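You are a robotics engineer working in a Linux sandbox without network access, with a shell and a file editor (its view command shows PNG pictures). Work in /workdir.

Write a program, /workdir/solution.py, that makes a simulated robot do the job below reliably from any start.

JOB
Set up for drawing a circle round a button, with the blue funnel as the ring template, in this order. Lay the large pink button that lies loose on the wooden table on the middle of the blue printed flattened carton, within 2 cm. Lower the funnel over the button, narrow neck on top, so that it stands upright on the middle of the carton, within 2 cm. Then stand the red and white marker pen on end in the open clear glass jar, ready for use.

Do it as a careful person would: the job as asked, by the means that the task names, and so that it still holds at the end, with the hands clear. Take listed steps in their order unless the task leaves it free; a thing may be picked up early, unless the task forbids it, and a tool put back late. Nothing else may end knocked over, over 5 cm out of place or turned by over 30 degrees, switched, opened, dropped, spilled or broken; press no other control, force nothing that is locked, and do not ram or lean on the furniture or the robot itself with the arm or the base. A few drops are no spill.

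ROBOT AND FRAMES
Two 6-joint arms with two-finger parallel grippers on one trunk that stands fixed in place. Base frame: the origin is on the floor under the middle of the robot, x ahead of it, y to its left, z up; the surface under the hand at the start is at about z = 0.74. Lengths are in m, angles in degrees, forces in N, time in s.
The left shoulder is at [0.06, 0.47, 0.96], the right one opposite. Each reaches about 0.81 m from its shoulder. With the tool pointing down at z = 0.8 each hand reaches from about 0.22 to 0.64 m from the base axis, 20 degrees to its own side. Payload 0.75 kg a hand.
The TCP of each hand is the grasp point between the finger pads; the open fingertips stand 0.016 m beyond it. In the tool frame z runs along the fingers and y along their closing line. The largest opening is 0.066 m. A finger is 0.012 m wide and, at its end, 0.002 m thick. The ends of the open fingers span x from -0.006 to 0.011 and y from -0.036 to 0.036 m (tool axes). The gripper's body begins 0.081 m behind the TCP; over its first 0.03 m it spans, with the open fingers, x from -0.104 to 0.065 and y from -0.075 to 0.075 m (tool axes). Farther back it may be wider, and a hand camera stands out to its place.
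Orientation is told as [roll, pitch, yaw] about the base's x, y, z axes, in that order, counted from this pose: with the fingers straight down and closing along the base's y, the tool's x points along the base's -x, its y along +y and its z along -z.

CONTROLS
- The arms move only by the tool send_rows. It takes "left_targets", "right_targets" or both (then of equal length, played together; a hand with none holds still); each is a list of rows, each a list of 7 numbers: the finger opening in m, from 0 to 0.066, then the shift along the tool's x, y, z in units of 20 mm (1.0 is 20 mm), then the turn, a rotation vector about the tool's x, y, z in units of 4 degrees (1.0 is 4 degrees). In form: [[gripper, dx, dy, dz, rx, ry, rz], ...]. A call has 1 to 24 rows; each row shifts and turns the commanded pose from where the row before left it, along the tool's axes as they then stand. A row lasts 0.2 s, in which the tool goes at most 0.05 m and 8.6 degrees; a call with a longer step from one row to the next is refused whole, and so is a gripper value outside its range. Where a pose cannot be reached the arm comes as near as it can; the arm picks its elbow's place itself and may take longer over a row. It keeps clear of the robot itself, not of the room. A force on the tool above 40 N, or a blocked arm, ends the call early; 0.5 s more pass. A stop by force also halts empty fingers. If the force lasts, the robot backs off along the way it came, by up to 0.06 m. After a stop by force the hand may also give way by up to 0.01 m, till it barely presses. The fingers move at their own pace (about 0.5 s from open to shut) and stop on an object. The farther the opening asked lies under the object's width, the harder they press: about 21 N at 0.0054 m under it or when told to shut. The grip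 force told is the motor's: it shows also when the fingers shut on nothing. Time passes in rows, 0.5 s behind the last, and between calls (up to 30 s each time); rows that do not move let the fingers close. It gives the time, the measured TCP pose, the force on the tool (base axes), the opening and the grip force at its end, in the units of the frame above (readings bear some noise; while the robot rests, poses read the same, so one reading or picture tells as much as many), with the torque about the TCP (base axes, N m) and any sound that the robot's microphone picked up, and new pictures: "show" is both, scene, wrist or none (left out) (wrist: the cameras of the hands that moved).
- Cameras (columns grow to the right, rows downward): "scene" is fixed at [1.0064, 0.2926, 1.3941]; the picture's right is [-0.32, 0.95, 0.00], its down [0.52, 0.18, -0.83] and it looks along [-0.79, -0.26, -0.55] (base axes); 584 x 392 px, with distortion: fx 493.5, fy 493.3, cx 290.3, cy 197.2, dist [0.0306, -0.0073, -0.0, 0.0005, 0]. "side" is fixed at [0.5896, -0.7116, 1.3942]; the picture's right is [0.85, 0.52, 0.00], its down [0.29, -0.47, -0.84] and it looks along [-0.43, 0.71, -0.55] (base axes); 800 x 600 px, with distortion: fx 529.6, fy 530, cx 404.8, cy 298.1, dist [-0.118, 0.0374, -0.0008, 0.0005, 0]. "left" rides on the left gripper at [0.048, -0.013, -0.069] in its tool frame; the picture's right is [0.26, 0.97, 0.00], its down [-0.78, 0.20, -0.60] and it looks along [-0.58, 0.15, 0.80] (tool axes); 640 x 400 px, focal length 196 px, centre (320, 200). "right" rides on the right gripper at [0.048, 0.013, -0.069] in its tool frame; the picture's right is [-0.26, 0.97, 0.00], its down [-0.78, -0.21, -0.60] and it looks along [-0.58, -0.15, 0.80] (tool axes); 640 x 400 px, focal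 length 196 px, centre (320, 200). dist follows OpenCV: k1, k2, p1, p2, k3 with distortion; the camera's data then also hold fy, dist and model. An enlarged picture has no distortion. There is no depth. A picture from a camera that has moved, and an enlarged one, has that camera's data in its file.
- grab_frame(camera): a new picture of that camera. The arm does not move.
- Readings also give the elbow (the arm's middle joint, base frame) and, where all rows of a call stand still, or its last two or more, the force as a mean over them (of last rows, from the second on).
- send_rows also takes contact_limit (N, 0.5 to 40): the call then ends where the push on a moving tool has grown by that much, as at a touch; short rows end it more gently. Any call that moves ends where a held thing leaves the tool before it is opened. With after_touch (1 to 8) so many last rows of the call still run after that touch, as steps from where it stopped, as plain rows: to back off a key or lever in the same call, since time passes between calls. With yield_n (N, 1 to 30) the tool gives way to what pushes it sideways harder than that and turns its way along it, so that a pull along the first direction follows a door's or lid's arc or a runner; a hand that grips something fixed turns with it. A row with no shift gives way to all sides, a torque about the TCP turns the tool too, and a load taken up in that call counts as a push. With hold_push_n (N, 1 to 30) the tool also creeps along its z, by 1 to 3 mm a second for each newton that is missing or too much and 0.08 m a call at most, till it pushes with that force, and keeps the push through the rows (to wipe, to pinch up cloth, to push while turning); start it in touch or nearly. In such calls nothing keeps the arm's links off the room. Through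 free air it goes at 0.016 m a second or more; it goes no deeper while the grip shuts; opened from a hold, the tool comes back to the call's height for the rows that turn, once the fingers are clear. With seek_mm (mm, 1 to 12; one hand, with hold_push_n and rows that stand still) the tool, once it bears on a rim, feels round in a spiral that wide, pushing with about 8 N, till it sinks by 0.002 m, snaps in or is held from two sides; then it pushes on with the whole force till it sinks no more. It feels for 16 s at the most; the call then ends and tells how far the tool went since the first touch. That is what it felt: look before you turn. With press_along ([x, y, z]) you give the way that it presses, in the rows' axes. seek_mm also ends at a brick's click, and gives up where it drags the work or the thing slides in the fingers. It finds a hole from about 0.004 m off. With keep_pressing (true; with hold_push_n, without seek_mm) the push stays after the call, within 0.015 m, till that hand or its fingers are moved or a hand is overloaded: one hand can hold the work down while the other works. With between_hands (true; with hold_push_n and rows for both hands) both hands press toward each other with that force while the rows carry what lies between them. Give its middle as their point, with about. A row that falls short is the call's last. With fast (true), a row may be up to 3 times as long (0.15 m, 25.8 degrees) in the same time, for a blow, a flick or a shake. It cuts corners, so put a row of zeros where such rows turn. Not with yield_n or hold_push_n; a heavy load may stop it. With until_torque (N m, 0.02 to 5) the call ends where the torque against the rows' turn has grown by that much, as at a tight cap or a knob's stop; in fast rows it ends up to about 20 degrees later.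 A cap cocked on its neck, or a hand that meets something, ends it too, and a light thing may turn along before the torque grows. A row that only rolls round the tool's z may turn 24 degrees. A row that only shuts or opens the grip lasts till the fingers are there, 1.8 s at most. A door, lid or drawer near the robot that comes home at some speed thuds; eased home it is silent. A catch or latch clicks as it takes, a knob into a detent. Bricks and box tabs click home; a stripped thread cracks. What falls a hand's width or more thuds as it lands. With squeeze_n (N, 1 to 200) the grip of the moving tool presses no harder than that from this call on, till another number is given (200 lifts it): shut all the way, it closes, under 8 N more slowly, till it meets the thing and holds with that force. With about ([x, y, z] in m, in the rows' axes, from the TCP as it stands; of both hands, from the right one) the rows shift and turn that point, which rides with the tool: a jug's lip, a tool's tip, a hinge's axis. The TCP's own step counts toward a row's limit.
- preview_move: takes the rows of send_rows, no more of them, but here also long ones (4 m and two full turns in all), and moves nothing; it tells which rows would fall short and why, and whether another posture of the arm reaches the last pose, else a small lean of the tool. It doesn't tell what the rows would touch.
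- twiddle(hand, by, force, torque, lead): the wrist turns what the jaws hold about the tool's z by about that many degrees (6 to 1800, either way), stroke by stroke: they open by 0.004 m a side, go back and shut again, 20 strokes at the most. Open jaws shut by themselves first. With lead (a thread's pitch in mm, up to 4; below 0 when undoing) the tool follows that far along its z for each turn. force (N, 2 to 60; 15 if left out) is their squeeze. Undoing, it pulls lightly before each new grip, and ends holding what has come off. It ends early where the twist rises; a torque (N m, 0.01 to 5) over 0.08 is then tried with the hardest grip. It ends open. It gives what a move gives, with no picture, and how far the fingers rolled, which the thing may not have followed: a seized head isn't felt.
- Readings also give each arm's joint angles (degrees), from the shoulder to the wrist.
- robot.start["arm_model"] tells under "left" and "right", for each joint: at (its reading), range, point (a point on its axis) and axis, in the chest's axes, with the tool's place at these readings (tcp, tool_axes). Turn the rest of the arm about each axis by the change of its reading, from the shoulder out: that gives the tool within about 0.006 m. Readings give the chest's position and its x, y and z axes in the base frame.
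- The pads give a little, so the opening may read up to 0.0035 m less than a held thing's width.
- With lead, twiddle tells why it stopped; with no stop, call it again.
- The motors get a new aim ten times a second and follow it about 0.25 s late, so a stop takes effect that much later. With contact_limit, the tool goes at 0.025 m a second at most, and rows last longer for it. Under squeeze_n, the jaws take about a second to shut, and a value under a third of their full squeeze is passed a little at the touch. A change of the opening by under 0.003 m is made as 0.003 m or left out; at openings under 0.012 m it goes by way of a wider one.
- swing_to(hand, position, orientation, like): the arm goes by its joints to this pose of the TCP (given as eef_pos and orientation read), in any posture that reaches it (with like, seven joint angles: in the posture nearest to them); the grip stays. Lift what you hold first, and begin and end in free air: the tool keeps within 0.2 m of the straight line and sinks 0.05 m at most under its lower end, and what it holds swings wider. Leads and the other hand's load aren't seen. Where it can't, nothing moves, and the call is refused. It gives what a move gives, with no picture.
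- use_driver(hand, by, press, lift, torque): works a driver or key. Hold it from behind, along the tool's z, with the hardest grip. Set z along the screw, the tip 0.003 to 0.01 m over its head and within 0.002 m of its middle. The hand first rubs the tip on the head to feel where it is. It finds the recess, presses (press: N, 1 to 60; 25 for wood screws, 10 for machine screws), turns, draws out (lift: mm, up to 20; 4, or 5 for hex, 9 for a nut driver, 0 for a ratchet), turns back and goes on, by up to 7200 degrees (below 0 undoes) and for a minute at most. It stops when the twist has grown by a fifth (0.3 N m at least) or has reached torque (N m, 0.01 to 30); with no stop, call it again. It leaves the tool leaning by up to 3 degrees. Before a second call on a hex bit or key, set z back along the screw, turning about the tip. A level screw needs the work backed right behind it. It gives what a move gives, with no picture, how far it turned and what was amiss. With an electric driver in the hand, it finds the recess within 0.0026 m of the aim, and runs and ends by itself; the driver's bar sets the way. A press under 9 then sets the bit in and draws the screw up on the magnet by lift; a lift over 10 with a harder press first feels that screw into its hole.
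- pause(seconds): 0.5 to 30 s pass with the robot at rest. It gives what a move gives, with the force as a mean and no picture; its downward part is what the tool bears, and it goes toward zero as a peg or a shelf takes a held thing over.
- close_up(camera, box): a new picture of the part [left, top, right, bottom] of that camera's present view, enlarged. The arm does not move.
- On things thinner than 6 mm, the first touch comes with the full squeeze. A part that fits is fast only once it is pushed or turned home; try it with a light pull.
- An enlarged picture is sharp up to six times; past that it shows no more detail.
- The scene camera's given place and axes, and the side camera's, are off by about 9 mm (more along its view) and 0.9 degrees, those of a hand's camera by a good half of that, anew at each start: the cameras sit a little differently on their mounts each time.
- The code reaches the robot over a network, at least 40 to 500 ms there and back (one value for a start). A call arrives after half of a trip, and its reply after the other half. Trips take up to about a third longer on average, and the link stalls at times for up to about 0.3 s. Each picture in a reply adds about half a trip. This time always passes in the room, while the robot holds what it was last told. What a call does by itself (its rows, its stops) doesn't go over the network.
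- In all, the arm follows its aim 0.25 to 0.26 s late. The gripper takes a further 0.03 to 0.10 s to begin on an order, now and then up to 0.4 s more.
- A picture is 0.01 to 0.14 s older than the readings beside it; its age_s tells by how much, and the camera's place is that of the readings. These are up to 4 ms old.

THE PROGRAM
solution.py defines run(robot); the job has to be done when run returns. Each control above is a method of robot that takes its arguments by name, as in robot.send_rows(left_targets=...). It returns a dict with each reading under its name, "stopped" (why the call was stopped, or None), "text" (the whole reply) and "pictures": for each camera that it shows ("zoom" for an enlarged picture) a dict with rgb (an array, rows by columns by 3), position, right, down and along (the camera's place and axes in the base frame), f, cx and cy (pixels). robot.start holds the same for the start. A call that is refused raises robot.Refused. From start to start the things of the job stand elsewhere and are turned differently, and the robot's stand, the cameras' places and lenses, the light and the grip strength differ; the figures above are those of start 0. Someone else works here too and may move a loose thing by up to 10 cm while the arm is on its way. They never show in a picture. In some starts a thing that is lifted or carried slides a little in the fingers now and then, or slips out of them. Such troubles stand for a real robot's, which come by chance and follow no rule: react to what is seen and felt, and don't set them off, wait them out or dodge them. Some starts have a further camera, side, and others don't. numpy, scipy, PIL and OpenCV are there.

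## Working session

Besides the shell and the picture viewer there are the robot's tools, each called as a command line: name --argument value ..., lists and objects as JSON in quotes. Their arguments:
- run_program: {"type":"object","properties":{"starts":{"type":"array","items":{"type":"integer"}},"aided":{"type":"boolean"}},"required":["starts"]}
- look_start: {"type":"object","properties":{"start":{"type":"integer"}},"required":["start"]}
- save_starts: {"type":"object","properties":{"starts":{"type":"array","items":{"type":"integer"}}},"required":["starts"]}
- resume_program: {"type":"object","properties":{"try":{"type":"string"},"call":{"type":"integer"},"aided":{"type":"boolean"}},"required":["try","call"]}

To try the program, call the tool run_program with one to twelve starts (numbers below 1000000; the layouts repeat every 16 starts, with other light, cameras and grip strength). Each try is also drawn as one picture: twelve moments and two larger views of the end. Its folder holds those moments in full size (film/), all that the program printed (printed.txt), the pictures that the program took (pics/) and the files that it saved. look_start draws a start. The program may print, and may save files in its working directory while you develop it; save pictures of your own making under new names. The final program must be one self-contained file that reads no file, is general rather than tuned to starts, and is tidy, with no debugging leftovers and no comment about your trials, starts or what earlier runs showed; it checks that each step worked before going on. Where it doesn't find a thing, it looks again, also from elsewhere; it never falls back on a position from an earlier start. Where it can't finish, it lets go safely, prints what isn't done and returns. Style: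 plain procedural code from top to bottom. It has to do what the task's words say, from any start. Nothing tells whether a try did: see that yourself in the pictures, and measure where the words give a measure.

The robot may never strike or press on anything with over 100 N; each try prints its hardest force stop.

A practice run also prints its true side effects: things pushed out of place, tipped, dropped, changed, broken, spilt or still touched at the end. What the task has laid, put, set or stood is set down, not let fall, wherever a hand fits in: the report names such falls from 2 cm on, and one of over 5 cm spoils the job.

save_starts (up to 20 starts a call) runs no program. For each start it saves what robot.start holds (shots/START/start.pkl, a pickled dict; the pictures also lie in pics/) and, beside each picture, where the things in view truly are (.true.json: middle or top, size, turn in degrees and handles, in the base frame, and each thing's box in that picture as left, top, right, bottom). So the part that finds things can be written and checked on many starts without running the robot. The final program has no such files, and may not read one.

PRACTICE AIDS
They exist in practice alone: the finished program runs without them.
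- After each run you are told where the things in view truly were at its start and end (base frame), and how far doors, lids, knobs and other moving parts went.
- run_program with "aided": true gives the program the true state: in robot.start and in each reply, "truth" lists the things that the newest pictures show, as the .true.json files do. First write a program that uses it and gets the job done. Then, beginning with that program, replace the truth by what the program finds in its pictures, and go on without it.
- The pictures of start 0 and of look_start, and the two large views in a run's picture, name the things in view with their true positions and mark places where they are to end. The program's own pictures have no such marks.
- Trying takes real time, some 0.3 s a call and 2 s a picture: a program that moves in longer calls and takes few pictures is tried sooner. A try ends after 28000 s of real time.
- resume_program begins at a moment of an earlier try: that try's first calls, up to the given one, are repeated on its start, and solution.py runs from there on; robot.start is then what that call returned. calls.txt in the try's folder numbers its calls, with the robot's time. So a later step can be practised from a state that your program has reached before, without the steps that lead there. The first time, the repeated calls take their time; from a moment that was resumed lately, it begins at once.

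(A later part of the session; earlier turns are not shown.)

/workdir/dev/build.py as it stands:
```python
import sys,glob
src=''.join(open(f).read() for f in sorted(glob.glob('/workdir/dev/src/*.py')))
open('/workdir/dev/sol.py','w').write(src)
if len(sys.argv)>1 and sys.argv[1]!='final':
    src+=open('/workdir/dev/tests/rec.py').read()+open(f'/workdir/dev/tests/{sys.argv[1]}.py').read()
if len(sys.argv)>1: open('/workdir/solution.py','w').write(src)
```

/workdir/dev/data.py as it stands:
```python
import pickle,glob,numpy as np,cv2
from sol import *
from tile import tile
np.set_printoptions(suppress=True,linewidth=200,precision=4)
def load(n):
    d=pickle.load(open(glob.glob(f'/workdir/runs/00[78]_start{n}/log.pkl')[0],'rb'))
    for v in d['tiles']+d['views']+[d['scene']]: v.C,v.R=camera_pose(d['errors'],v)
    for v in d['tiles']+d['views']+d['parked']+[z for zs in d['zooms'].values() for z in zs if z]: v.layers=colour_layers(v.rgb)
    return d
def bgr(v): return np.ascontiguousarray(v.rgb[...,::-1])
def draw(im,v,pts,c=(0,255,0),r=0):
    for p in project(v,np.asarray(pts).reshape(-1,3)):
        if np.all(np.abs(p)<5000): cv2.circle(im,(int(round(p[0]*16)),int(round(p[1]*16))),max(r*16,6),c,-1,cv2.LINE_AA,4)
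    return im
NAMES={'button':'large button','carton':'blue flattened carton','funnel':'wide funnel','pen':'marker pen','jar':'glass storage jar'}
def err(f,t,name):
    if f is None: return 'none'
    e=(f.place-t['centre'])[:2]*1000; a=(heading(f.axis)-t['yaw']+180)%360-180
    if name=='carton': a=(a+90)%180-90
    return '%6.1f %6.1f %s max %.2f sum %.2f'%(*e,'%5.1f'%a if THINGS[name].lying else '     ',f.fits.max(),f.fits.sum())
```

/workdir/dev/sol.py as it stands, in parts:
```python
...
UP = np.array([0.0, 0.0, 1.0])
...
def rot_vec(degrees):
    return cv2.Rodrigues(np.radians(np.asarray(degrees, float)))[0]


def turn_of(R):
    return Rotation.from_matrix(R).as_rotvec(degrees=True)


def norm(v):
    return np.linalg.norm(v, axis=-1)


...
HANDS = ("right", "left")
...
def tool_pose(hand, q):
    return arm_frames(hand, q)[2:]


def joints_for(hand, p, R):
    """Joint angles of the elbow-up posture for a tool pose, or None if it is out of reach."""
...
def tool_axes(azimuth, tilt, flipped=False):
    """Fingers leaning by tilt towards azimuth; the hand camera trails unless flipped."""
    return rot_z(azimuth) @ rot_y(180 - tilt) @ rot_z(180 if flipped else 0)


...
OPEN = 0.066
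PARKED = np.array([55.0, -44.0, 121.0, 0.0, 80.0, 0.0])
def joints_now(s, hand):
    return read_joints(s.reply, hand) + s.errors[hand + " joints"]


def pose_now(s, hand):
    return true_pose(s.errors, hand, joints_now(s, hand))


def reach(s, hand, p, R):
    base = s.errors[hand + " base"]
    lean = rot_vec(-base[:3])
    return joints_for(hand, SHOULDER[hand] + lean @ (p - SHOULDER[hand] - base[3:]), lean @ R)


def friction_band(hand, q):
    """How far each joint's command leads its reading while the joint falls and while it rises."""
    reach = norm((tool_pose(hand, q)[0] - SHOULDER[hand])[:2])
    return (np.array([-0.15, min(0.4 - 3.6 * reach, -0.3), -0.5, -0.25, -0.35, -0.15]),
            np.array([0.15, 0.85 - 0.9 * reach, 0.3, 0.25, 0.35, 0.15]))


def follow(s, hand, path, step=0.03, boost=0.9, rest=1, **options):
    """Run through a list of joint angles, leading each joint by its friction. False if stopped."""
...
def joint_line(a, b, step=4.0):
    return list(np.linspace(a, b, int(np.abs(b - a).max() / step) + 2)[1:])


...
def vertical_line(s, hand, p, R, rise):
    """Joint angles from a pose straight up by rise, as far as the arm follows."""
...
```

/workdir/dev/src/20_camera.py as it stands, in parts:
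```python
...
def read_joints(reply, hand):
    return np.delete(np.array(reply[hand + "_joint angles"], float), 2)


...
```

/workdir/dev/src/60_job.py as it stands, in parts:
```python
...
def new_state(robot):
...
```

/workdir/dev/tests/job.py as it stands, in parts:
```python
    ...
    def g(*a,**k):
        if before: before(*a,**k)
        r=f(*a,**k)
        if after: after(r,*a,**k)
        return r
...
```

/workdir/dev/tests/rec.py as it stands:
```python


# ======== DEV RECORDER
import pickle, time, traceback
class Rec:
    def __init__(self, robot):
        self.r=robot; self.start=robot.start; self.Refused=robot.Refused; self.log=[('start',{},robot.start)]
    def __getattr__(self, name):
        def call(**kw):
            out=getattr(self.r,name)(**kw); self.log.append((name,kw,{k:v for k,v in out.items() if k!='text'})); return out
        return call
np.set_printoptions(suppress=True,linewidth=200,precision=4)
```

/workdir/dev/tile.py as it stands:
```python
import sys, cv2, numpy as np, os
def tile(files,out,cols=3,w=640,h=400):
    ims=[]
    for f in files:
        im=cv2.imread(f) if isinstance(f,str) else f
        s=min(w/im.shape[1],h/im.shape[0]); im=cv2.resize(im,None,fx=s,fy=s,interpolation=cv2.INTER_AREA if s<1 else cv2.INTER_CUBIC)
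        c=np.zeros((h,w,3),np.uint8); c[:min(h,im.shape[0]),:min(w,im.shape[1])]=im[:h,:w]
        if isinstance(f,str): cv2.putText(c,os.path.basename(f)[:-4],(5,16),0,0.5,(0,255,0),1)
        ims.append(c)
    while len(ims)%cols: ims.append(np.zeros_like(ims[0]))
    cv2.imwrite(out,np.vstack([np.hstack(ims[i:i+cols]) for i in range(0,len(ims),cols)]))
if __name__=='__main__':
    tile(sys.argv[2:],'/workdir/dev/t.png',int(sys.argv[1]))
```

run_program --starts '[32,34]' --aided true

```text
start 32: the program ran to its end; ended at 393 s after 261 calls; force stops 0; side effects: none; picture: runs/011_start32/film.png
truly, at the start (base frame, m): large button middle [0.535, -0.19, 0.742], turned -97.0 degrees; blue flattened carton middle [0.429, -0.008, 0.742], turned -172.0 degrees; wide funnel middle [0.268, -0.325, 0.777], turned 14.0 degrees; marker pen middle [0.27, 0.18, 0.749], turned -74.0 degrees; glass storage jar middle [0.367, 0.356, 0.806], turned 85.0 degrees
truly, at the end (base frame, m): large button middle [0.432, -0.01, 0.745], turned -79.0 degrees; blue flattened carton middle [0.432, -0.01, 0.742], turned -172.0 degrees; wide funnel middle [0.433, -0.006, 0.781], turned 34.0 degrees; marker pen middle [0.37, 0.37, 0.811], turned 58.0 degrees; glass storage jar middle [0.367, 0.356, 0.806], turned 85.0 degrees
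-0.07]
  222 #136   notice carton True [ 0.4291 -0.0142  0.744 ] hd 8 moved 3.8 [0.73 0.38 0.69]
  222 #136 lower right p [ 0.431  -0.0121  0.7611] az 50 tilt 10 flip 0 cost 0.8
       40:(-0.3 1.6 -0.2|6) 30:(0.3 -0.9 -2.4|4) 20:(1.0 -0.8 -2.0|5) 12:(-0.2 -0.4 -2.5|4) 5:(-1.7 -1.3 -1.7|4) -1:(0.8 -0.1 1.0|6) left 0.0
  231 #143   fingers 0.038 0.0382 0.1 [ 0.432  -0.0118  0.7602]
  244 #157   notice button True [ 0.4287 -0.0148  0.744 ] hd 0 moved 1.4 [0.8  0.74 0.3 ]
  244 #162 NEXT funnel button 0.9 funnel 354.8
  262 #167   anchor right z 0.86 [-0.2 -0.4  0.3] [-0.01  0.07  0.06]
  262 #169 lower right p [ 0.265  -0.3284  0.8086] az 30 tilt 5 flip 0 cost 1.0
       40:(0.9 -0.5 0.8|9) 30:(0.1 -0.1 0.2|9) 20:(0.6 0.4 0.2|8) 12:(0.2 -0.0 -1.1|8) 5:(-1.0 -0.2 -0.8|8) 0:(-0.7 0.1 -1.2|8) left -1.2
  274 #176   fingers 0 0.0546 12.1 [ 0.2646 -0.3279  0.807 ]
  288 #182   anchor right z 0.86 [0.4 0.2 0.7] [-0.04  0.12 -0.05]
  288 #184 lower right p [ 0.4307 -0.0129  0.811 ] az 50 tilt 5 flip 0 cost 0.8
       40:(1.2 1.7 0.9|6) 30:(-0.2 -1.7 -6.2|5) 20:(0.6 -2.3 -5.3|2) 12:(-1.6 -1.3 -5.8|3) 5:(-1.6 -1.3 -0.4|3) -1:(0.5 2.5 0.4|4) left -0.6
  298 #191   fingers 0.066 0.0656 0.1 [ 0.4317 -0.0103  0.8104]
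  312 #205 NEXT pen button 1.0 funnel 3.2
  328 #213   anchor left z 0.80 [ 0.3 -0.   0.2] [ 0.08  0.03 -0.04]
  328 #213   notice carton True [ 0.4296 -0.0138  0.744 ] hd -172 moved 0.4 [0.35 0.35 0.2 ]
  328 #213 lower left p [0.2857 0.1196 0.7545] az 105 tilt 40 flip 1 cost 1.9
       40:(-0.3 0.7 -4.1|-6) 30:(-0.3 -1.4 1.3|5) 20:(-0.1 -0.9 2.2|5) 12:(0.6 -1.2 -2.1|6) 5:(0.0 -0.0 -1.1|4) 0:(0.2 -0.3 -0.8|6) left -0.8
  338 #220   fingers 0 0.0192 31.5 [0.2868 0.119  0.7535]
  354 #229   anchor left z 1.04 [0.6 0.5 0.5] [-0.07  0.11  0.01]
  354 #233   anchor left z 1.04 [0.4 0.5 0.1] [-0.03  0.07 -0.01]
  354 #233   held pen [ 0.9628 -0.     -1.7219] turn 3.9 [0.88 0.98 0.67]
  354 #233 lower left p [0.3691 0.3594 0.8759] az 70 tilt 54 flip 0 cost 3.9
       149:(0.6 0.4 -1.1|4) 134:(-0.3 -0.8 0.6|6) 119:(-0.9 0.2 -0.7|6) 104:(-0.4 -0.0 -1.1|5) 89:(-0.1 0.4 -1.4|5) 74:(-1.1 0.9 -1.2|5) 59:(-0.6 0.7 -0.7|5) 44:(0.9 0.3 -0.7|5) 30:(-1.1 2.1 0.3|5) 20:(-0.0 0.3 -0.4|4) 12:(-0.7 1.1 -0.5|6) 5:(0.5 0.6 -1.8|5) -1:(-0.4 0.2 -1.2|5) left -2.2
  373 #247   fingers 0.029 0.0292 0.0 [0.3678 0.3597 0.873 ]
  390 #261   pen in jar (array([ 1.738 , 14.6323, 74.498 ]), 'lean 0', array([0.51, 0.3 , 0.56], dtype=float32))
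  390 #261 NEXT None button 1.4 funnel 3.1
Done.

start 34: the program ran to its end; ended at 370 s after 211 calls; force stops 0; side effects: none; picture: runs/011_start34/film.png
truly, at the start (base frame, m): large button middle [0.606, -0.117, 0.742], turned -159.0 degrees; blue flattened carton middle [0.383, 0.033, 0.742], turned 174.0 degrees; wide funnel middle [0.313, -0.257, 0.777], turned -166.0 degrees; marker pen middle [0.329, 0.271, 0.749], turned 92.0 degrees; glass storage jar middle [0.499, 0.233, 0.806], turned 93.0 degrees; bag of safety pins middle [0.606, 0.156, 0.747], turned 90.0 degrees; bag of white labels middle [0.629, 0.163, 0.751], turned 90.0 degrees
truly, at the end (base frame, m): large button middle [0.382, 0.033, 0.745], turned -139.0 degrees; blue flattened carton middle [0.381, 0.033, 0.742], turned 174.0 degrees; wide funnel middle [0.381, 0.032, 0.781], turned -151.0 degrees; marker pen middle [0.5, 0.225, 0.812], turned -69.0 degrees; glass storage jar middle [0.499, 0.233, 0.806], turned 93.0 degrees
05  0.2338 0.74  ] hd 0 moved 6.4 [0.67 0.47 0.45]
  207 #106   notice button True [0.3873 0.0337 0.744 ] hd 0 moved 2.6 [0.86 0.74 0.63]
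  207 #110 NEXT funnel button 0.3 funnel 296.5
  226 #115   anchor right z 0.86 [ 0.2 -0.3  0.1] [0.01 0.03 0.04]
  226 #117   notice funnel True [ 0.3383 -0.2082  0.74  ] hd 0 moved 50.6 [0.91 0.96 0.07]
  226 #117   notice carton True [0.3849 0.0343 0.744 ] hd -6 moved 2.8 [0.19 0.31 0.  ]
  233 #121   anchor right z 0.86 [ 0.3 -0.6  0.4] [0.03 0.06 0.06]
  233 #123   notice carton True [0.3871 0.0343 0.744 ] hd 174 moved 2.2 [0.32 0.4  0.  ]
  233 #123 lower right p [ 0.339  -0.2075  0.8086] az 45 tilt 5 flip 0 cost 0.8
       40:(1.9 1.4 1.9|6) 30:(-0.1 0.5 -1.0|7) 20:(-0.1 -0.1 -0.6|7) 12:(-0.3 -0.3 -1.6|5) 5:(-0.1 -0.0 -0.3|7) 0:(-0.6 0.4 -1.1|6) left -1.1
  246 #130   fingers 0 0.0562 13.0 [ 0.3387 -0.2075  0.8072]
  257 #136   anchor right z 0.86 [ 0.8 -0.2  0.2] [ 0.    0.06 -0.02]
  257 #138   notice jar True [0.5064 0.2344 0.74  ] hd 0 moved 1.5 [0.27 0.35 0.48]
  257 #138 lower right p [0.3879 0.0357 0.8112] az 60 tilt 5 flip 0 cost 0.8
       40:(-0.2 -0.2 -5.1|-2) 30:(-1.0 -0.3 -2.3|-2) 20:(1.5 1.2 4.8|3) 12:(-0.2 1.1 -3.6|2) 5:(0.8 -1.1 -0.8|1) -1:(0.3 -1.9 0.0|5) left -1.0
  269 #145   fingers 0.066 0.0659 0.1 [0.3886 0.0344 0.8103]
  284 #157 NEXT pen button 0.7 funnel 1.4
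  302 #165   anchor left z 0.81 [-3.2 -0.9  0.3] [0.1  0.02 0.06]
  302 #165 lower left p [0.3333 0.3325 0.7537] az -88 tilt 45 flip 1 cost 1.1
       40:(-0.9 -0.3 -0.6|7) 30:(-0.0 -0.6 -0.8|8) 20:(0.5 0.0 -1.7|8) 12:(-0.7 -0.1 -1.3|8) 5:(0.8 0.3 -0.5|8) 0:(-0.2 -0.4 -0.3|9) left -0.3
  312 #172   fingers 0 0.0187 32.8 [0.3352 0.3321 0.7534]
  328 #180   anchor left z 1.03 [-1.6  1.5  0.2] [ 0.04 -0.37  0.21]
  328 #184   anchor left z 1.03 [-1.5  1.4 -0.1] [ 0.05 -0.37  0.22]
  328 #184   held pen [ 0.1115 -0.      2.4912] turn -0.4 [0.53 0.9  0.6 ]
  328 #184 lower left p [0.5063 0.2322 0.8766] az -70 tilt 45 flip 0 cost 2.7
       149:(1.4 0.4 -3.2|1) 134:(0.8 0.9 3.3|3) 119:(0.6 0.4 3.7|7) 104:(-0.4 -0.8 -1.2|6) 89:(-0.1 -0.4 -0.7|7) 74:(-0.8 -0.6 -0.7|6) 59:(0.8 0.4 -0.4|7) 44:(0.1 0.3 -1.4|5) 30:(-0.5 -0.1 -1.6|6) 20:(-0.4 -0.1 -1.7|6) 12:(-0.0 -1.3 -1.8|6) 5:(-0.4 -1.0 -2.5|6) -1:(-0.6 -0.4 -2.5|6) left -3.5
  350 #198   fingers 0.029 0.0289 0.0 [0.5071 0.2336 0.8723]
  364 #211   pen in jar (array([ 0.7716, -7.1393, 74.4974]), 'lean 0', array([0.41, 0.88, 0.65], dtype=float32))
  364 #211 NEXT None button 0.7 funnel 1.1
Done.
```

View /workdir/runs/011_start32/film.png

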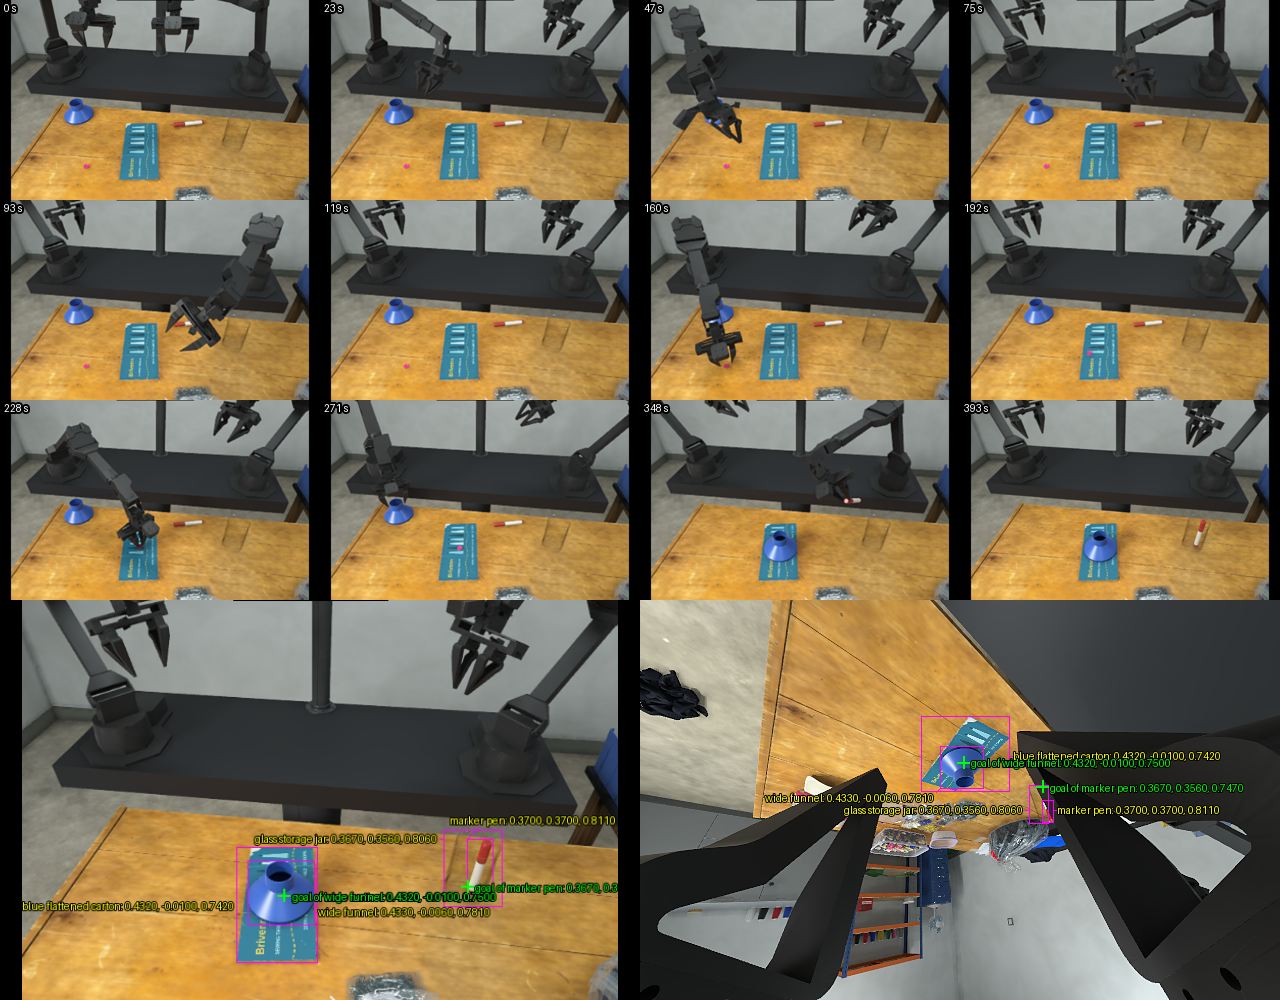

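```bash
cd /workdir; cp -r dev/src dev/src_011; head -40 runs/011_start32/printed.txt | cut -c1-250; echo; head -32 runs/011_start34/printed.txt | cut -c1-250
```

```text
misfit 0.0004 matches 14 [-0.3 -0.2  0.6  0.   0.3 -1.1] [ 0.2  0.5 -0.3  0.9  2.5 -0.5]
  112 #48   notice carton True [ 0.4265 -0.0125  0.744 ] hd 8 moved -1.0 0.72
  112 #48   notice button True [ 0.5318 -0.1952  0.74  ] hd 0 moved -1.0 1.0
  112 #48   notice funnel True [ 0.2623 -0.3297  0.74  ] hd 0 moved -1.0 0.97
  112 #48   notice pen True [0.2697 0.1778 0.749 ] hd -75 moved -1.0 0.98
  112 #48   notice jar True [0.3669 0.3527 0.74  ] hd 0 moved -1.0 0.8
  134 #55   notice funnel True [ 0.2653 -0.3285  0.74  ] hd 0 moved 3.3 [0.5  0.27 0.  ]
  134 #60   notice button True [ 0.531  -0.1955  0.74  ] hd 0 moved 0.8 [0.76 0.6  0.  ]
  134 #65 NEXT button button 210.7 funnel 354.8
  154 #71   anchor right z 0.80 [0.3 0.6 0.2] [-0.29  0.23 -0.08]
  154 #73   notice funnel True [ 0.2633 -0.3305  0.74  ] hd 0 moved 2.8 [0.52 0.   0.5 ]
  154 #73 lower right p [ 0.532  -0.1951  0.7571] az 30 tilt 10 flip 0 cost 1.0
       40:(-2.5 0.8 -1.0|4) 30:(-1.7 -0.7 0.3|5) 20:(-0.8 -0.3 -0.2|6) 12:(-1.2 -0.1 -2.1|5) 5:(2.1 1.2 0.1|5) -2:(4.4 0.8 2.2|8) left 0.2
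  164 #80   fingers 0 0.0192 32.2 [ 0.5352 -0.1936  0.7563]
  172 #83   STOP stopped in row 14 (right hand): the held thing left the tool; the commanded pose is now the measured one [ 0.4428 -0.0219  0.8161]
Trying again: stopped in row 14 (right hand): the held thing left the tool; the commanded pose is now the measured one
  173 #84   fingers 0.038 0.038 0.1 [ 0.4428 -0.0218  0.8152]
  184 #97   SEARCH button
  184 #110   notice button True [ 0.4583 -0.0495  0.744 ] hd 0 moved -1.0 1.0
  184 #115 NEXT button button 48.8 funnel 355.2
  208 #121   anchor right z 0.81 [0.  0.4 0.6] [-0.02  0.11 -0.03]
  208 #123 lower right p [ 0.4587 -0.0495  0.7611] az 45 tilt 10 flip 0 cost 1.1
       40:(0.2 -1.6 -4.6|-5) 30:(0.8 0.7 3.5|4) 20:(-0.6 0.5 0.8|4) 12:(0.0 1.6 -0.2|4) 5:(1.6 0.4 0.3|4) -2:(2.4 -0.0 2.0|9) left 0.0
  218 #130   fingers 0 0.0192 31.9 [ 0.4613 -0.0495  0.7607]
  222 #134   anchor right z 0.82 [0.2 0.7 0.4] [-0.01  0.03 -0.07]
  222 #136   notice carton True [ 0.4291 -0.0142  0.744 ] hd 8 moved 3.8 [0.73 0.38 0.69]
  222 #136 lower right p [ 0.431  -0.0121  0.7611] az 50 tilt 10 flip 0 cost 0.8
       40:(-0.3 1.6 -0.2|6) 30:(0.3 -0.9 -2.4|4) 20:(1.0 -0.8 -2.0|5) 12:(-0.2 -0.4 -2.5|4) 5:(-1.7 -1.3 -1.7|4) -1:(0.8 -0.1 1.0|6) left 0.0
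  231 #143   fingers 0.038 0.0382 0.1 [ 0.432  -0.0118  0.7602]
  244 #157   notice button True [ 0.4287 -0.0148  0.744 ] hd 0 moved 1.4 [0.8  0.74 0.3 ]
  244 #162 NEXT funnel button 0.9 funnel 354.8
  262 #167   anchor right z 0.86 [-0.2 -0.4  0.3] [-0.01  0.07  0.06]
  262 #169 lower right p [ 0.265  -0.3284  0.8086] az 30 tilt 5 flip 0 cost 1.0
       40:(0.9 -0.5 0.8|9) 30:(0.1 -0.1 0.2|9) 20:(0.6 0.4 0.2|8) 12:(0.2 -0.0 -1.1|8) 5:(-1.0 -0.2 -0.8|8) 0:(-0.7 0.1 -1.2|8) left -1.2
  274 #176   fingers 0 0.0546 12.1 [ 0.2646 -0.3279  0.807 ]
  288 #182   anchor right z 0.86 [0.4 0.2 0.7] [-0.04  0.12 -0.05]
  288 #184 lower right p [ 0.4307 -0.0129  0.811 ] az 50 tilt 5 flip 0 cost 0.8
       40:(1.2 1.7 0.9|6) 30:(-0.2 -1.7 -6.2|5) 20:(0.6 -2.3 -5.3|2) 12:(-1.6 -1.3 -5.8|3) 5:(-1.6 -1.3 -0.4|3) -1:(0.5 2.5 0.4|4) left -0.6
  298 #191   fingers 0.066 0.0656 0.1 [ 0.4317 -0.0103  0.8104]
  312 #205 NEXT pen button 1.0 funnel 3.2

misfit 0.0005 matches 13 [ 0.   0.2 -0.3 -0.9  0.2 -0.8] [ 2.1  0.4 -0.3 -6.2 -3.5 -1.2]
  119 #48   notice carton True [0.3898 0.0343 0.744 ] hd 174 moved -1.0 0.69
  119 #48   notice button True [ 0.612  -0.1162  0.74  ] hd 0 moved -1.0 1.0
  119 #48   notice funnel True [ 0.3183 -0.2557  0.74  ] hd 0 moved -1.0 0.86
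  119 #48   notice pen True [0.3353 0.2719 0.749 ] hd 92 moved -1.0 1.0
  119 #48   notice jar True [0.5059 0.2341 0.74  ] hd 0 moved -1.0 0.75
  140 #65 NEXT button button 268.0 funnel 296.9
  162 #71   anchor right z 0.80 [ 0.6 -0.1  0.2] [-0.04  0.03 -0.04]
  162 #73 lower right p [ 0.6106 -0.1171  0.7579] az 30 tilt 25 flip 0 cost 1.9
       40:(0.7 -0.1 -0.2|3) 30:(1.7 0.8 1.9|5) 20:(-0.1 -0.5 -1.8|6) 12:(-1.8 -1.7 -3.4|4) 5:(-0.4 0.5 -0.1|5) -2:(0.5 0.0 1.3|8) left -0.7
  173 #80   fingers 0 0.0191 32.7 [ 0.6117 -0.117   0.7578]
  183 #85   anchor right z 0.81 [ 0.5 -0.9  0.2] [ 0.13  0.01 -0.04]
  183 #87   notice jar True [0.5114 0.2338 0.74  ] hd 0 moved 6.3 [0.5  0.07 0.53]
  183 #87 lower right p [0.3891 0.0345 0.7619] az 50 tilt 25 flip 0 cost 0.7
       40:(0.7 2.5 6.0|2) 30:(-0.7 3.0 1.1|5) 20:(-0.5 1.1 -0.4|4) 12:(-0.7 -0.8 -1.4|5) 5:(0.2 -1.5 -2.2|6) -1:(0.5 -0.9 0.1|7) left -0.9
  194 #94   fingers 0.038 0.0382 0.2 [0.3897 0.0345 0.7616]
  207 #102   notice jar True [0.505  0.2338 0.74  ] hd 0 moved 6.4 [0.67 0.47 0.45]
  207 #106   notice button True [0.3873 0.0337 0.744 ] hd 0 moved 2.6 [0.86 0.74 0.63]
  207 #110 NEXT funnel button 0.3 funnel 296.5
  226 #115   anchor right z 0.86 [ 0.2 -0.3  0.1] [0.01 0.03 0.04]
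  226 #117   notice funnel True [ 0.3383 -0.2082  0.74  ] hd 0 moved 50.6 [0.91 0.96 0.07]
  226 #117   notice carton True [0.3849 0.0343 0.744 ] hd -6 moved 2.8 [0.19 0.31 0.  ]
  233 #121   anchor right z 0.86 [ 0.3 -0.6  0.4] [0.03 0.06 0.06]
  233 #123   notice carton True [0.3871 0.0343 0.744 ] hd 174 moved 2.2 [0.32 0.4  0.  ]
  233 #123 lower right p [ 0.339  -0.2075  0.8086] az 45 tilt 5 flip 0 cost 0.8
       40:(1.9 1.4 1.9|6) 30:(-0.1 0.5 -1.0|7) 20:(-0.1 -0.1 -0.6|7) 12:(-0.3 -0.3 -1.6|5) 5:(-0.1 -0.0 -0.3|7) 0:(-0.6 0.4 -1.1|6) left -1.1
  246 #130   fingers 0 0.0562 13.0 [ 0.3387 -0.2075  0.8072]
  257 #136   anchor right z 0.86 [ 0.8 -0.2  0.2] [ 0.    0.06 -0.02]
  257 #138   notice jar True [0.5064 0.2344 0.74  ] hd 0 moved 1.5 [0.27 0.35 0.48]
  257 #138 lower right p [0.3879 0.0357 0.8112] az 60 tilt 5 flip 0 cost 0.8
       40:(-0.2 -0.2 -5.1|-2) 30:(-1.0 -0.3 -2.3|-2) 20:(1.5 1.2 4.8|3) 12:(-0.2 1.1 -3.6|2) 5:(0.8 -1.1 -0.8|1) -1:(0.3 -1.9 0.0|5) left -1.0
  269 #145   fingers 0.066 0.0659 0.1 [0.3886 0.0344 0.8103]
```

```bash
cd /workdir/dev; cat > h4.py <<'E'
from data import *
import sys
from scipy.spatial.transform import Rotation as Ro
def track(run,hand):
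    """per call: command joints, reading; command pose integrated from rows, anchored by friction band after long moves"""
    L=pickle.load(open(run+'/log.pkl','rb')); out=[]; prev=None; cmd=None
    for i,(n,k,r) in enumerate(L):
        if hand+'_joint angles' not in r: continue
        q=read_joints(r,hand)
        if cmd is None: cmd=tool_pose(hand,q)
        if n=='send_rows' and hand+'_targets' in k:
            p,R=cmd
            for w in np.array(k[hand+'_targets']): p=p+R@w[1:4]*.02; R=R@rot_vec(w[4:]*4)
            cmd=p,R
            if r['stopped']: cmd=tool_pose(hand,q)
            out.append((i,r['t'],len(k[hand+'_targets']),joints_for(hand,*cmd),q,r))
    return out
if __name__=='__main__':
    np.set_printoptions(precision=2)
    T=track(sys.argv[1],sys.argv[4])
    for a,b in zip(T,T[1:]):
        if int(sys.argv[2])<=b[0]<=int(sys.argv[3]) and a[3] is not None and b[3] is not None:
            print(b[0],'%2d'%b[2],'q',b[4].round(0).astype(int),'dcmd',b[3]-a[3],'dq',b[4]-a[4],'lead',b[3]-b[4])
E
python3 h4.py ../runs/011_start32 60 82 right; echo; python3 h4.py ../runs/011_start32 115 145 right;echo;  python3 h4.py ../runs/011_start32 177 192 right; echo; python3 h4.py ../runs/011_start34 130 146 right
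```

```text
67  3 q [ 55 -43 120   0  80   1] dcmd [0. 0. 0. 0. 0. 0.] dq [ 0.1  0.2 -0.5  0.  -0.1  0. ] lead [ 0.39  1.01 -0.15 -0.11 -0.01  0.73]
68 24 q [35 28 83  0 57  2] dcmd [-20.37  71.21 -37.22  -0.87 -23.37   0.62] dq [-19.8  71.5 -36.7  -0.7 -23.    1.2] lead [-0.18  0.73 -0.67 -0.28 -0.39  0.15]
69  7 q [31 44 74  0 52  2] dcmd [-4.18 14.77 -7.61 -0.22 -4.94  0.19] dq [-4.3 15.3 -8.6  0.  -4.9  0. ] lead [-0.06  0.2   0.32 -0.5  -0.42  0.33]
74  2 q [31 44 75  1 51  2] dcmd [-0.05  0.01  1.36  0.73 -1.41 -0.67] dq [ 0.   0.1  0.6  0.8 -0.9 -0.4] lead [-0.11  0.1   1.08 -0.56 -0.93  0.06]
75  2 q [31 44 76  0 49  1] dcmd [-0.05  1.03  0.24 -0.52 -1.71 -0.15] dq [ 0.   0.6  0.8 -0.6 -1.9 -0.2] lead [-0.16  0.54  0.52 -0.49 -0.74  0.11]
76  2 q [31 45 76  0 48  1] dcmd [-0.05  1.41 -0.67  0.32 -1.15  0.04] dq [ 0.   1.2  0.   0.  -1.4  0. ] lead [-0.21  0.74 -0.16 -0.17 -0.49  0.15]
77  2 q [31 46 76  0 47  1] dcmd [-0.05  1.09 -0.46  0.14 -0.88  0.04] dq [-0.1  1.1  0.   0.5 -1.   0. ] lead [-0.16  0.73 -0.62 -0.53 -0.37  0.19]
78  1 q [31 48 75  0 46  1] dcmd [ 0.11  0.79 -0.47 -0.46 -0.75  0.05] dq [ 0.   1.  -0.9 -0.2 -0.4  0. ] lead [-0.05  0.53 -0.19 -0.79 -0.72  0.23]
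79  2 q [31 48 75  0 45  2] dcmd [ 0.08  0.8   0.69 -0.22 -0.78  0.05] dq [ 0.   0.5  0.2 -0.6 -1.4  0.3] lead [ 0.03  0.83  0.29 -0.41 -0.1  -0.02]
80  3 q [31 48 75  0 45  1] dcmd [0. 0. 0. 0. 0. 0.] dq [ 0.1  0.1  0.   0.1  0.1 -0.3] lead [-0.07  0.73  0.29 -0.51 -0.2   0.28]
81 11 q [31 43 75  0 50  2] dcmd [ 0.05 -7.42 -1.02  0.06  5.7  -0.07] dq [ 0.1 -4.7 -0.4 -0.3  5.3  0.5] lead [-0.12 -1.99 -0.33 -0.15  0.19 -0.29]

117  3 q [ 56 -45 121  -1  80   2] dcmd [0. 0. 0. 0. 0. 0.] dq [-0.1 -0.2  0.4  0.   0.2  0. ] lead [-0.49  1.3  -1.14  0.57  0.76 -0.58]
118 24 q [49 26 74  0 65  3] dcmd [ -6.42  71.49 -47.32  -0.25 -14.8    1.81] dq [ -6.8  71.2 -46.9   0.5 -14.5   1. ] lead [-0.11  1.59 -1.56 -0.18  0.46  0.23]
119 10 q [47 50 58  0 61  3] dcmd [ -2.16  23.57 -15.36  -0.03  -4.88   0.43] dq [ -2.1  24.4 -16.4  -0.1  -4.5   0.4] lead [-0.17  0.77 -0.52 -0.1   0.08  0.26]
124  1 q [47 50 61  0 58  3] dcmd [ 0.03 -2.05  3.75 -0.32 -2.59 -0.27] dq [-0.1  0.1  3.3 -0.2 -3.   0. ] lead [-0.04 -1.39 -0.07 -0.23  0.49 -0.01]
125  5 q [47 50 62 -1 56  3] dcmd [ 0.28  2.38  0.03 -0.03 -1.15 -0.1 ] dq [ 0.2  0.   0.5 -0.3 -1.4  0. ] lead [ 0.04  0.99 -0.54  0.04  0.74 -0.12]
126  3 q [47 52 62  0 56  3] dcmd [-0.14  1.54 -0.58  0.47 -1.11 -0.07] dq [ 0.   1.4 -0.2  0.3 -0.6  0. ] lead [-0.09  1.13 -0.93  0.21  0.22 -0.19]
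127  2 q [47 53 61  0 55  3] dcmd [-0.09  0.94 -0.06 -0.07 -0.93 -0.07] dq [ 0.   1.1 -0.3  0.1 -0.9 -0.2] lead [-0.19  0.97 -0.68  0.04  0.19 -0.05]
128  2 q [47 54 62  0 54  3] dcmd [-0.07  0.69  0.79 -0.39 -0.76  0.29] dq [-0.2  0.5  0.4  0.  -1.2  0. ] lead [-0.05  1.17 -0.29 -0.35  0.63  0.23]
129  1 q [47 54 62 -1 53  3] dcmd [ 0.28  0.81 -0.7  -0.15 -0.68  0.14] dq [ 0.   0.6 -0.1 -0.3 -0.5  0.2] lead [ 0.23  1.37 -0.89 -0.2   0.45  0.17]
130  3 q [47 54 62 -1 53  3] dcmd [0. 0. 0. 0. 0. 0.] dq [ 0.1  0.1 -0.1 -0.4  0.   0.3] lead [ 0.13  1.27 -0.79  0.2   0.45 -0.13]
131 10 q [47 50 61 -1 59  3] dcmd [-0.03 -6.77 -0.96  0.05  5.99 -0.1 ] dq [ 0.1 -4.  -0.7  0.2  5.7  0. ] lead [ 0.   -1.49 -1.05  0.05  0.74 -0.22]
132  6 q [52 51 56  0 61  2] dcmd [ 4.83  3.39 -4.63  0.9   2.72 -0.75] dq [ 4.7  0.9 -4.9  0.9  2.7 -1. ] lead [ 0.13  1.   -0.78  0.05  0.76  0.02]
137  4 q [52 52 57  0 60  2] dcmd [-0.64  1.32  1.37 -0.34 -1.74 -0.42] dq [-0.3  1.2  1.  -0.2 -1.9 -0.3] lead [-0.21  1.12 -0.41 -0.1   0.92 -0.1 ]
138  2 q [51 54 57  0 59  2] dcmd [-0.08  1.02 -0.38 -0.13 -1.    0.26] dq [-0.2  1.4 -0.4  0.  -0.1 -0.1] lead [-0.09  0.74 -0.4  -0.23  0.03  0.27]
139  3 q [51 54 57 -1 58  2] dcmd [ 0.28  0.88  0.94 -0.12 -1.39  0.26] dq [ 0.1  0.8  0.4 -0.5 -1.5  0.5] lead [0.09 0.82 0.14 0.15 0.14 0.03]
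140  2 q [51 55 58  0 56  2] dcmd [ 0.02  0.78  0.17  0.48 -0.87 -0.29] dq [ 0.   0.5  0.8  0.4 -1.6 -0.3] lead [ 0.11  1.1  -0.49  0.23  0.87  0.04]
141  1 q [51 56 58  0 56  2] dcmd [ 0.02  0.75 -0.74 -0.03  0.11  0.15] dq [ 0.   0.7 -0.2  0.2  0.1 -0.2] lead [ 0.13  1.15 -1.03 -0.    0.89  0.39]
142  1 q [51 56 57  0 56  2] dcmd [ 0.02  0.67 -0.42 -0.43 -1.22  0.27] dq [ 0.   0.7 -0.7 -0.4 -0.3  0.3] lead [ 0.16  1.12 -0.75 -0.04 -0.03  0.36]
143  3 q [51 57 57  0 56  2] dcmd [0. 0. 0. 0. 0. 0.] dq [ 0.   0.2 -0.2  0.   0.   0. ] lead [ 0.16  0.92 -0.55 -0.04 -0.03  0.36]
144 10 q [51 53 55  0 62  2] dcmd [-0.01 -6.64 -1.29  0.01  6.33 -0.04] dq [ 0.  -4.  -1.5  0.   5.9  0. ] lead [ 0.15 -1.71 -0.34 -0.02  0.39  0.32]
145 24 q [ 55 -18 103  -1  74   2] dcmd [  3.04 -69.37  48.21   0.12  12.5   -0.61] dq [  3.2 -70.8  48.2  -0.3  11.9   0. ] lead [-0.01 -0.28 -0.33  0.4   1.   -0.29]

177  8 q [ 36  -7 142  -1  40   8] dcmd [  0.17 -10.35  -3.87   0.59  13.41  -0.57] dq [ 0.  -9.2 -2.7  0.  13.  -0.2] lead [ 0.34 -0.63 -1.13 -0.58  1.67  0.56]
179 24 q [44 17 88  0 70  4] dcmd [  8.06  25.89 -54.19   0.77  28.93  -3.27] dq [  7.9  23.4 -53.3   0.5  29.4  -3.1] lead [ 0.5   1.87 -2.02 -0.3   1.2   0.39]
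180 17 q [52 53 43  0 79  2] dcmd [  7.65  35.74 -44.84   0.37   8.64  -2.73] dq [  7.9  36.3 -45.6   0.    9.1  -2.5] lead [ 0.24  1.31 -1.26  0.07  0.74  0.16]
185  3 q [51 54 43  0 77  2] dcmd [-0.46  0.51  2.23  0.12 -2.97  0.5 ] dq [-0.2  1.   0.4  0.2 -1.9  0. ] lead [-0.01  0.82  0.57 -0.01 -0.34  0.65]
186  3 q [51 54 46  0 74  2] dcmd [ 0.01  0.22  1.97 -0.21 -1.86  0.23] dq [-0.1  0.2  2.9  0.  -2.7  0.2] lead [ 0.1   0.84 -0.36 -0.22  0.5   0.68]
187  2 q [51 55 46  0 74  2] dcmd [ 0.23  0.84 -0.13 -0.14 -1.18  0.02] dq [ 0.   0.9  0.  -0.3 -0.6  0.1] lead [ 0.33  0.78 -0.49 -0.06 -0.08  0.6 ]
188  2 q [52 55 48  0 72  2] dcmd [ 0.11  0.27  1.14  0.35 -1.13 -0.16] dq [ 0.2  0.1  1.5  0.1 -1.9  0.2] lead [ 0.24  0.95 -0.84  0.18  0.69  0.24]
189  1 q [52 55 48  0 72  2] dcmd [-0.2   0.73 -0.66  0.12 -0.02 -0.27] dq [ 0.   0.1  0.1  0.  -0.2  0. ] lead [ 0.04  1.59 -1.6   0.31  0.87 -0.03]
190  2 q [52 57 46  0 72  2] dcmd [-0.09  0.81 -0.47  0.12 -1.19 -0.27] dq [ 0.   1.4 -1.7  0.2  0.  -0.1] lead [-0.06  1.   -0.37  0.23 -0.33 -0.2 ]
191  3 q [52 57 46  0 72  2] dcmd [0. 0. 0. 0. 0. 0.] dq [ 0.   0.1 -0.2 -0.1  0.1  0. ] lead [-0.06  0.9  -0.17  0.33 -0.43 -0.2 ]
192 10 q [52 55 42  0 78  2] dcmd [-0.02 -4.4  -4.74  0.    7.58 -0.01] dq [ 0.  -1.9 -4.   0.2  6.4 -0.1] lead [-0.07 -1.61 -0.91  0.13  0.76 -0.11]

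130  3 q [ 43  19 118   1  38  -1] dcmd [0. 0. 0. 0. 0. 0.] dq [ 0.   0.   0.1 -0.2 -0.2  0.5] lead [-0.12  0.56  0.35 -0.35  0.06 -0.  ]
131  8 q [ 43  13 116   1  47  -1] dcmd [ 0.04 -7.78 -3.15 -0.    9.41  0.05] dq [ 0.  -5.9 -2.2  0.2  8.9 -0.2] lead [-0.08 -1.32 -0.59 -0.56  0.57  0.25]
133 24 q [56 52 44  0 79 -1] dcmd [ 13.09  40.73 -71.1   -0.24  31.24  -0.86] dq [ 13.1  39.1 -71.6  -1.   31.9  -0.2] lead [-0.08  0.3  -0.09  0.2  -0.09 -0.41]
134  4 q [57 56 38  1 82 -2] dcmd [ 1.07  3.25 -5.87 -0.02  2.58 -0.07] dq [ 0.9  3.7 -6.5  0.2  3.  -0.3] lead [ 0.08 -0.15  0.54 -0.02 -0.51 -0.19]
139  2 q [57 56 41  1 79 -2] dcmd [-0.28 -1.99  3.19  0.52 -3.31 -0.35] dq [ 0.   0.1  3.   0.2 -3.3 -0.1] lead [-0.2  -2.24  0.73  0.29 -0.53 -0.44]
140  5 q [57 56 42  1 77 -2] dcmd [-0.11  2.09  0.97  0.27 -1.45 -0.26] dq [-0.1 -0.1  1.6  0.5 -1.7 -0.3] lead [-0.21 -0.05  0.11  0.07 -0.28 -0.4 ]
141  2 q [57 56 42  1 76 -2] dcmd [ 0.    0.77 -0.04 -0.47 -1.31  0.04] dq [ 0.   0.2  0.2 -0.4 -1.1 -0.1] lead [-0.21  0.52 -0.13 -0.   -0.49 -0.25]
142  3 q [57 57 44  1 74 -2] dcmd [-0.    1.07  1.06  0.44 -1.08  0.24] dq [ 0.   1.   1.2  0.4 -1.9  0. ] lead [-0.21  0.59 -0.27  0.04  0.33 -0.02]
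143  1 q [57 57 44  1 74 -2] dcmd [-0.    0.46 -0.27 -0.45  0.27  0.13] dq [-0.1  0.4  0.  -0.3  0.1  0.2] lead [-0.11  0.65 -0.54 -0.11  0.49 -0.09]
144  2 q [57 58 44  1 74 -2] dcmd [ 0.22  0.46  0.63  0.27 -1.24 -0.16] dq [ 0.   0.5  0.   0.  -0.1  0. ] lead [ 0.11  0.61  0.1   0.16 -0.65 -0.25]
145  3 q [57 58 44  1 74 -2] dcmd [0. 0. 0. 0. 0. 0.] dq [ 0.   0.   0.   0.  -0.2  0. ] lead [ 0.11  0.61  0.1   0.16 -0.45 -0.25]
146 11 q [57 56 38  1 82 -2] dcmd [ 0.01 -4.62 -5.19  0.    7.87  0.02] dq [ 0.1 -1.6 -5.4  0.   7.9  0.1] lead [ 0.02 -2.41  0.3   0.17 -0.48 -0.33]
```

```bash
cd /workdir/dev; cat > h5.py <<'E'
from h4 import *
np.set_printoptions(precision=2)
for run in ('011_start32','011_start34'):
    L=pickle.load(open(f'../runs/{run}/log.pkl','rb'))
    for h in HANDS:
        E=np.array([tool_pose(h,read_joints(r,h))[0]-r[h+'_eef_pos'] for n,k,r in L if n=='send_rows'])*1000
        print(run,h,E.mean(0),E.std(0))
    # idle hand's change, and changes over zero-row calls
    prev=None
    for i,(n,k,r) in enumerate(L):
        if 'right_joint angles' not in r: continue
        if prev is not None and n=='send_rows':
            for h in HANDS:
                d=read_joints(r,h)-read_joints(prev,h)
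                if h+'_targets' in k and not np.array(k[h+'_targets'])[:,1:].any(): print(i,h,'zero rows',d,(np.array(r[h+'_eef_pos'])-prev[h+'_eef_pos'])*1000)
                elif h+'_targets' not in k and np.abs(d).max()>.15: print(i,h,'idle',d)
        prev=r
E
python3 h5.py
```

```text
011_start32 right [0.17 0.17 0.07] [0.25 0.21 0.42]
011_start32 left [ 0.17 -0.19  0.2 ] [0.22 0.22 0.34]
1 left idle [ 0.   0.  -0.2  0.   0.1  0. ]
2 right idle [ 0.  -0.1  0.2  0.   0.   0. ]
9 left idle [-0.1 -0.1  0.2  0.   0.   0. ]
28 right idle [ 0.1 -0.1  0.2  0.  -0.1  0. ]
49 left idle [ 0.1 -0.2  0.4 -0.1 -0.2  0. ]
66 right idle [-0.1  0.1 -0.4  0.   0.  -0.1]
67 right zero rows [ 0.2  0.   0.  -0.1  0.   0.1] [-0.1  0.2  0. ]
80 right zero rows [ 0.1  0.1  0.   0.1  0.1 -0.3] [-0.3  0.4  0. ]
83 left idle [ 0.   0.  -0.1 -0.2  0.1  0.1]
84 right zero rows [ 0.   0.   0.2  0.  -0.3  0. ] [-0.2  0.1 -1.3]
116 right idle [ 0.  -0.2  0.3  0.   0.1  0. ]
117 right zero rows [0. 0. 0. 0. 0. 0.] [0. 0. 0.]
130 right zero rows [ 0.1  0.1 -0.1 -0.4  0.   0.3] [-0.2  1.  -0.1]
143 right zero rows [ 0.   0.2 -0.2  0.   0.   0. ] [ 0.4  0.5 -0.3]
163 right idle [ 0.1 -0.2  0.2  0.   0.1  0. ]
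164 right zero rows [ 0.   0.   0.1 -0.1  0.  -0.1] [ 0.  -0.1  0. ]
176 right zero rows [-0.2  0.   0.2  0.6 -0.6 -0.2] [ 0.   0.  -0.8]
178 right idle [ 0.   0.  -0.2  0.   0.   0. ]
179 left idle [ 0.   0.  -0.2  0.   0.1  0. ]
191 right zero rows [ 0.   0.1 -0.2 -0.1  0.1  0. ] [0.5 0.4 0.9]
207 left zero rows [-0.3  0.   0.   0.2  0.  -0.1] [-0.1  0.   0. ]
208 right idle [ 0.   0.  -0.1 -0.1 -0.2  0. ]
220 left zero rows [-0.1  0.1 -0.2  0.   0.  -0.1] [0.5 0.  0. ]
223 right idle [ 0.   0.1  0.2  0.  -0.1  0. ]
247 left zero rows [ 0.1  0.   0.2  0.  -0.1  0.1] [-0.7 -0.1 -0.6]
249 left idle [ 0.  -0.1 -0.2  0.   0.   0. ]
250 right idle [ 0.   0.1 -0.2  0.   0.   0. ]
011_start34 right [0.13 0.17 0.07] [0.24 0.23 0.49]
011_start34 left [ 0.23 -0.15  0.15] [0.23 0.2  0.38]
2 right idle [-0.1 -0.1  0.2  0.  -0.1 -0.1]
9 left idle [ 0.1 -0.1  0.4 -0.1 -0.1 -0.1]
28 right idle [ 0.  -0.1  0.2  0.  -0.1  0.1]
49 left idle [ 0.3 -0.3  0.4 -0.2 -0.1  0.1]
66 right idle [-0.1  0.1 -0.3  0.1  0.1  0. ]
67 right zero rows [ 0.   0.1  0.  -0.1  0.1  0. ] [ 0.   0.  -0.2]
80 right zero rows [ 0.   0.  -0.1 -0.1  0.   0. ] [0.4 0.3 0.1]
82 right idle [ 0.  -0.2 -0.1  0.   0.   0. ]
83 left idle [ 0.3  0.   0.1 -0.1  0.1  0.3]
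94 right zero rows [ 0.   0.  -0.1  0.2 -0.1  0. ] [0.1 0.8 0.1]
111 right idle [-0.1 -0.1  0.1  0.4  0.2 -0.6]
112 right zero rows [0.  0.  0.  0.1 0.  0. ] [-0.1  0.1  0. ]
118 right zero rows [ 0.   0.1  0.2  0.  -0.1  0. ] [-0.5 -0.7 -1. ]
130 right zero rows [ 0.   0.   0.1 -0.2 -0.2  0.5] [ 0.2 -0.7 -0.8]
145 right zero rows [ 0.   0.   0.   0.  -0.2  0. ] [ 0.2  0.  -0.3]
159 left zero rows [ 0.2  0.   0.  -0.1  0.   0. ] [-0.2 -0.1  0. ]
160 right idle [ 0.   0.  -0.2  0.  -0.1  0. ]
172 left zero rows [ 0.   0.1 -0.3  0.1  0.  -0.1] [1.8 0.1 0.1]
198 left zero rows [-0.1  0.   0.1  0.  -0.5 -0.1] [ 0.6  1.1 -1.4]
200 left idle [ 0.  -0.1 -0.2  0.   0.1  0. ]
```

```bash
cd /workdir/dev; cat > tests/t4.py <<'E'
def send(s,hand,a,b,count,rest=0):
    (p0,R0),(p,R)=tool_pose(hand,a),tool_pose(hand,b); turn=turn_of(R0.T@R)
    rows=[[OPEN,*((R0@rot_vec(turn*k/count)).T@(p-p0)/count/.02),*(turn/count/4)] for k in range(count)]+[[OPEN,0,0,0,0,0,0]]*rest
    s.reply=s.robot.send_rows(**{hand+'_targets':np.round(rows,5).tolist()})
def descend(s,hand,p,R,heights,gain,thr,step,switch):
    prev=joints_now(s,hand); lead=s.lead[hand]; tr=[]; first=True
    for h in heights:
        goal=reach(s,hand,p+UP*h,R); q=joints_now(s,hand); low,high=friction_band(hand,goal)
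        change=goal-(q if switch or first else prev); first=False
        new=lead+(np.where(change>0,high,low)-lead)*.9*np.clip(np.abs(change)/thr-.5,0,1)
        a=q+lead; b=a+(goal-prev)+gain*(prev-q)+new-lead
        n=int(norm(tool_pose(hand,b)[0]-tool_pose(hand,a)[0])/step)+1
        send(s,hand,a,b,min(n,24)); q=joints_now(s,hand)
        lead=np.clip(b-q,low,high) if switch else new; prev=goal
        tr.append((np.array(s.reply[hand+'_eef_pos'])-p-UP*h)*1000)
    s.lead[hand]=lead
    return np.array(tr)
H=[.04,.03,.02,.012,.005,0]
VAR={'A now':(H,1,.08,.006,True),'B slow':(H,1,.08,.002,True),'C thr.3':(H,1,.3,.004,True),'D g.5 plan':(H,.5,.15,.004,False),
 'E g1 plan':(H,1,.15,.004,False),'F one':([0],1,.15,.003,False),'G two':([.012,0],1,.2,.002,True),'H three':([.03,.012,0],1,.3,.003,True)}
POSES=[(.53,-.19,30,10,0),(.61,-.12,30,25,0),(.63,-.02,40,40,0),(.43,-.01,50,10,0),(.39,.035,50,25,0),(.42,.02,55,5,0),(.42,-.15,90,45,1),(.40,-.1,-20,45,1),(.45,-.2,0,15,0),(.56,-.05,35,20,0)]
def run(robot):
    s=new_state(robot); hand='right'; out={}
    for h in HANDS: follow(s,h,joint_line(joints_now(s,h),PARKED))
    for k,(x,y,az,tilt,fl) in enumerate(POSES):
        p,R=np.array([x,y,.79]),tool_axes(az,tilt,fl); above=reach(s,hand,p+UP*.05,R)
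        if above is None or reach(s,hand,p,R) is None: print('skip',k); continue
        for name,v in VAR.items():
            via=above+(0,-22,12,0,5,0)
            follow(s,hand,joint_line(joints_now(s,hand),via)); follow(s,hand,joint_line(via,above),rest=2)
            e0=(np.array(s.reply[hand+'_eef_pos'])-p-UP*.05)*1000
            tr=descend(s,hand,p,R,*v); out[k,name]=np.vstack([e0,tr])
            follow(s,hand,vertical_line(s,hand,*pose_now(s,hand),.05)[1:])
    pickle.dump(out,open('log.pkl','wb'))
    for name in VAR:
        e=np.array([v[-1] for (k,n),v in out.items() if n==name])
        print('%-12s xy rms %.1f max %.1f z mean %.1f sd %.1f'%(name,np.sqrt((e[:,:2]**2).sum(1).mean()),norm(e[:,:2]).max(),e[:,2].mean(),e[:,2].std()),norm(e[:,:2]).round(1),e[:,2].round(1))
    e=np.array([v[0] for v in out.values()]); print('hover',e.mean(0),e.std(0))
E
python3 build.py t4
```

```text
(no output)
```

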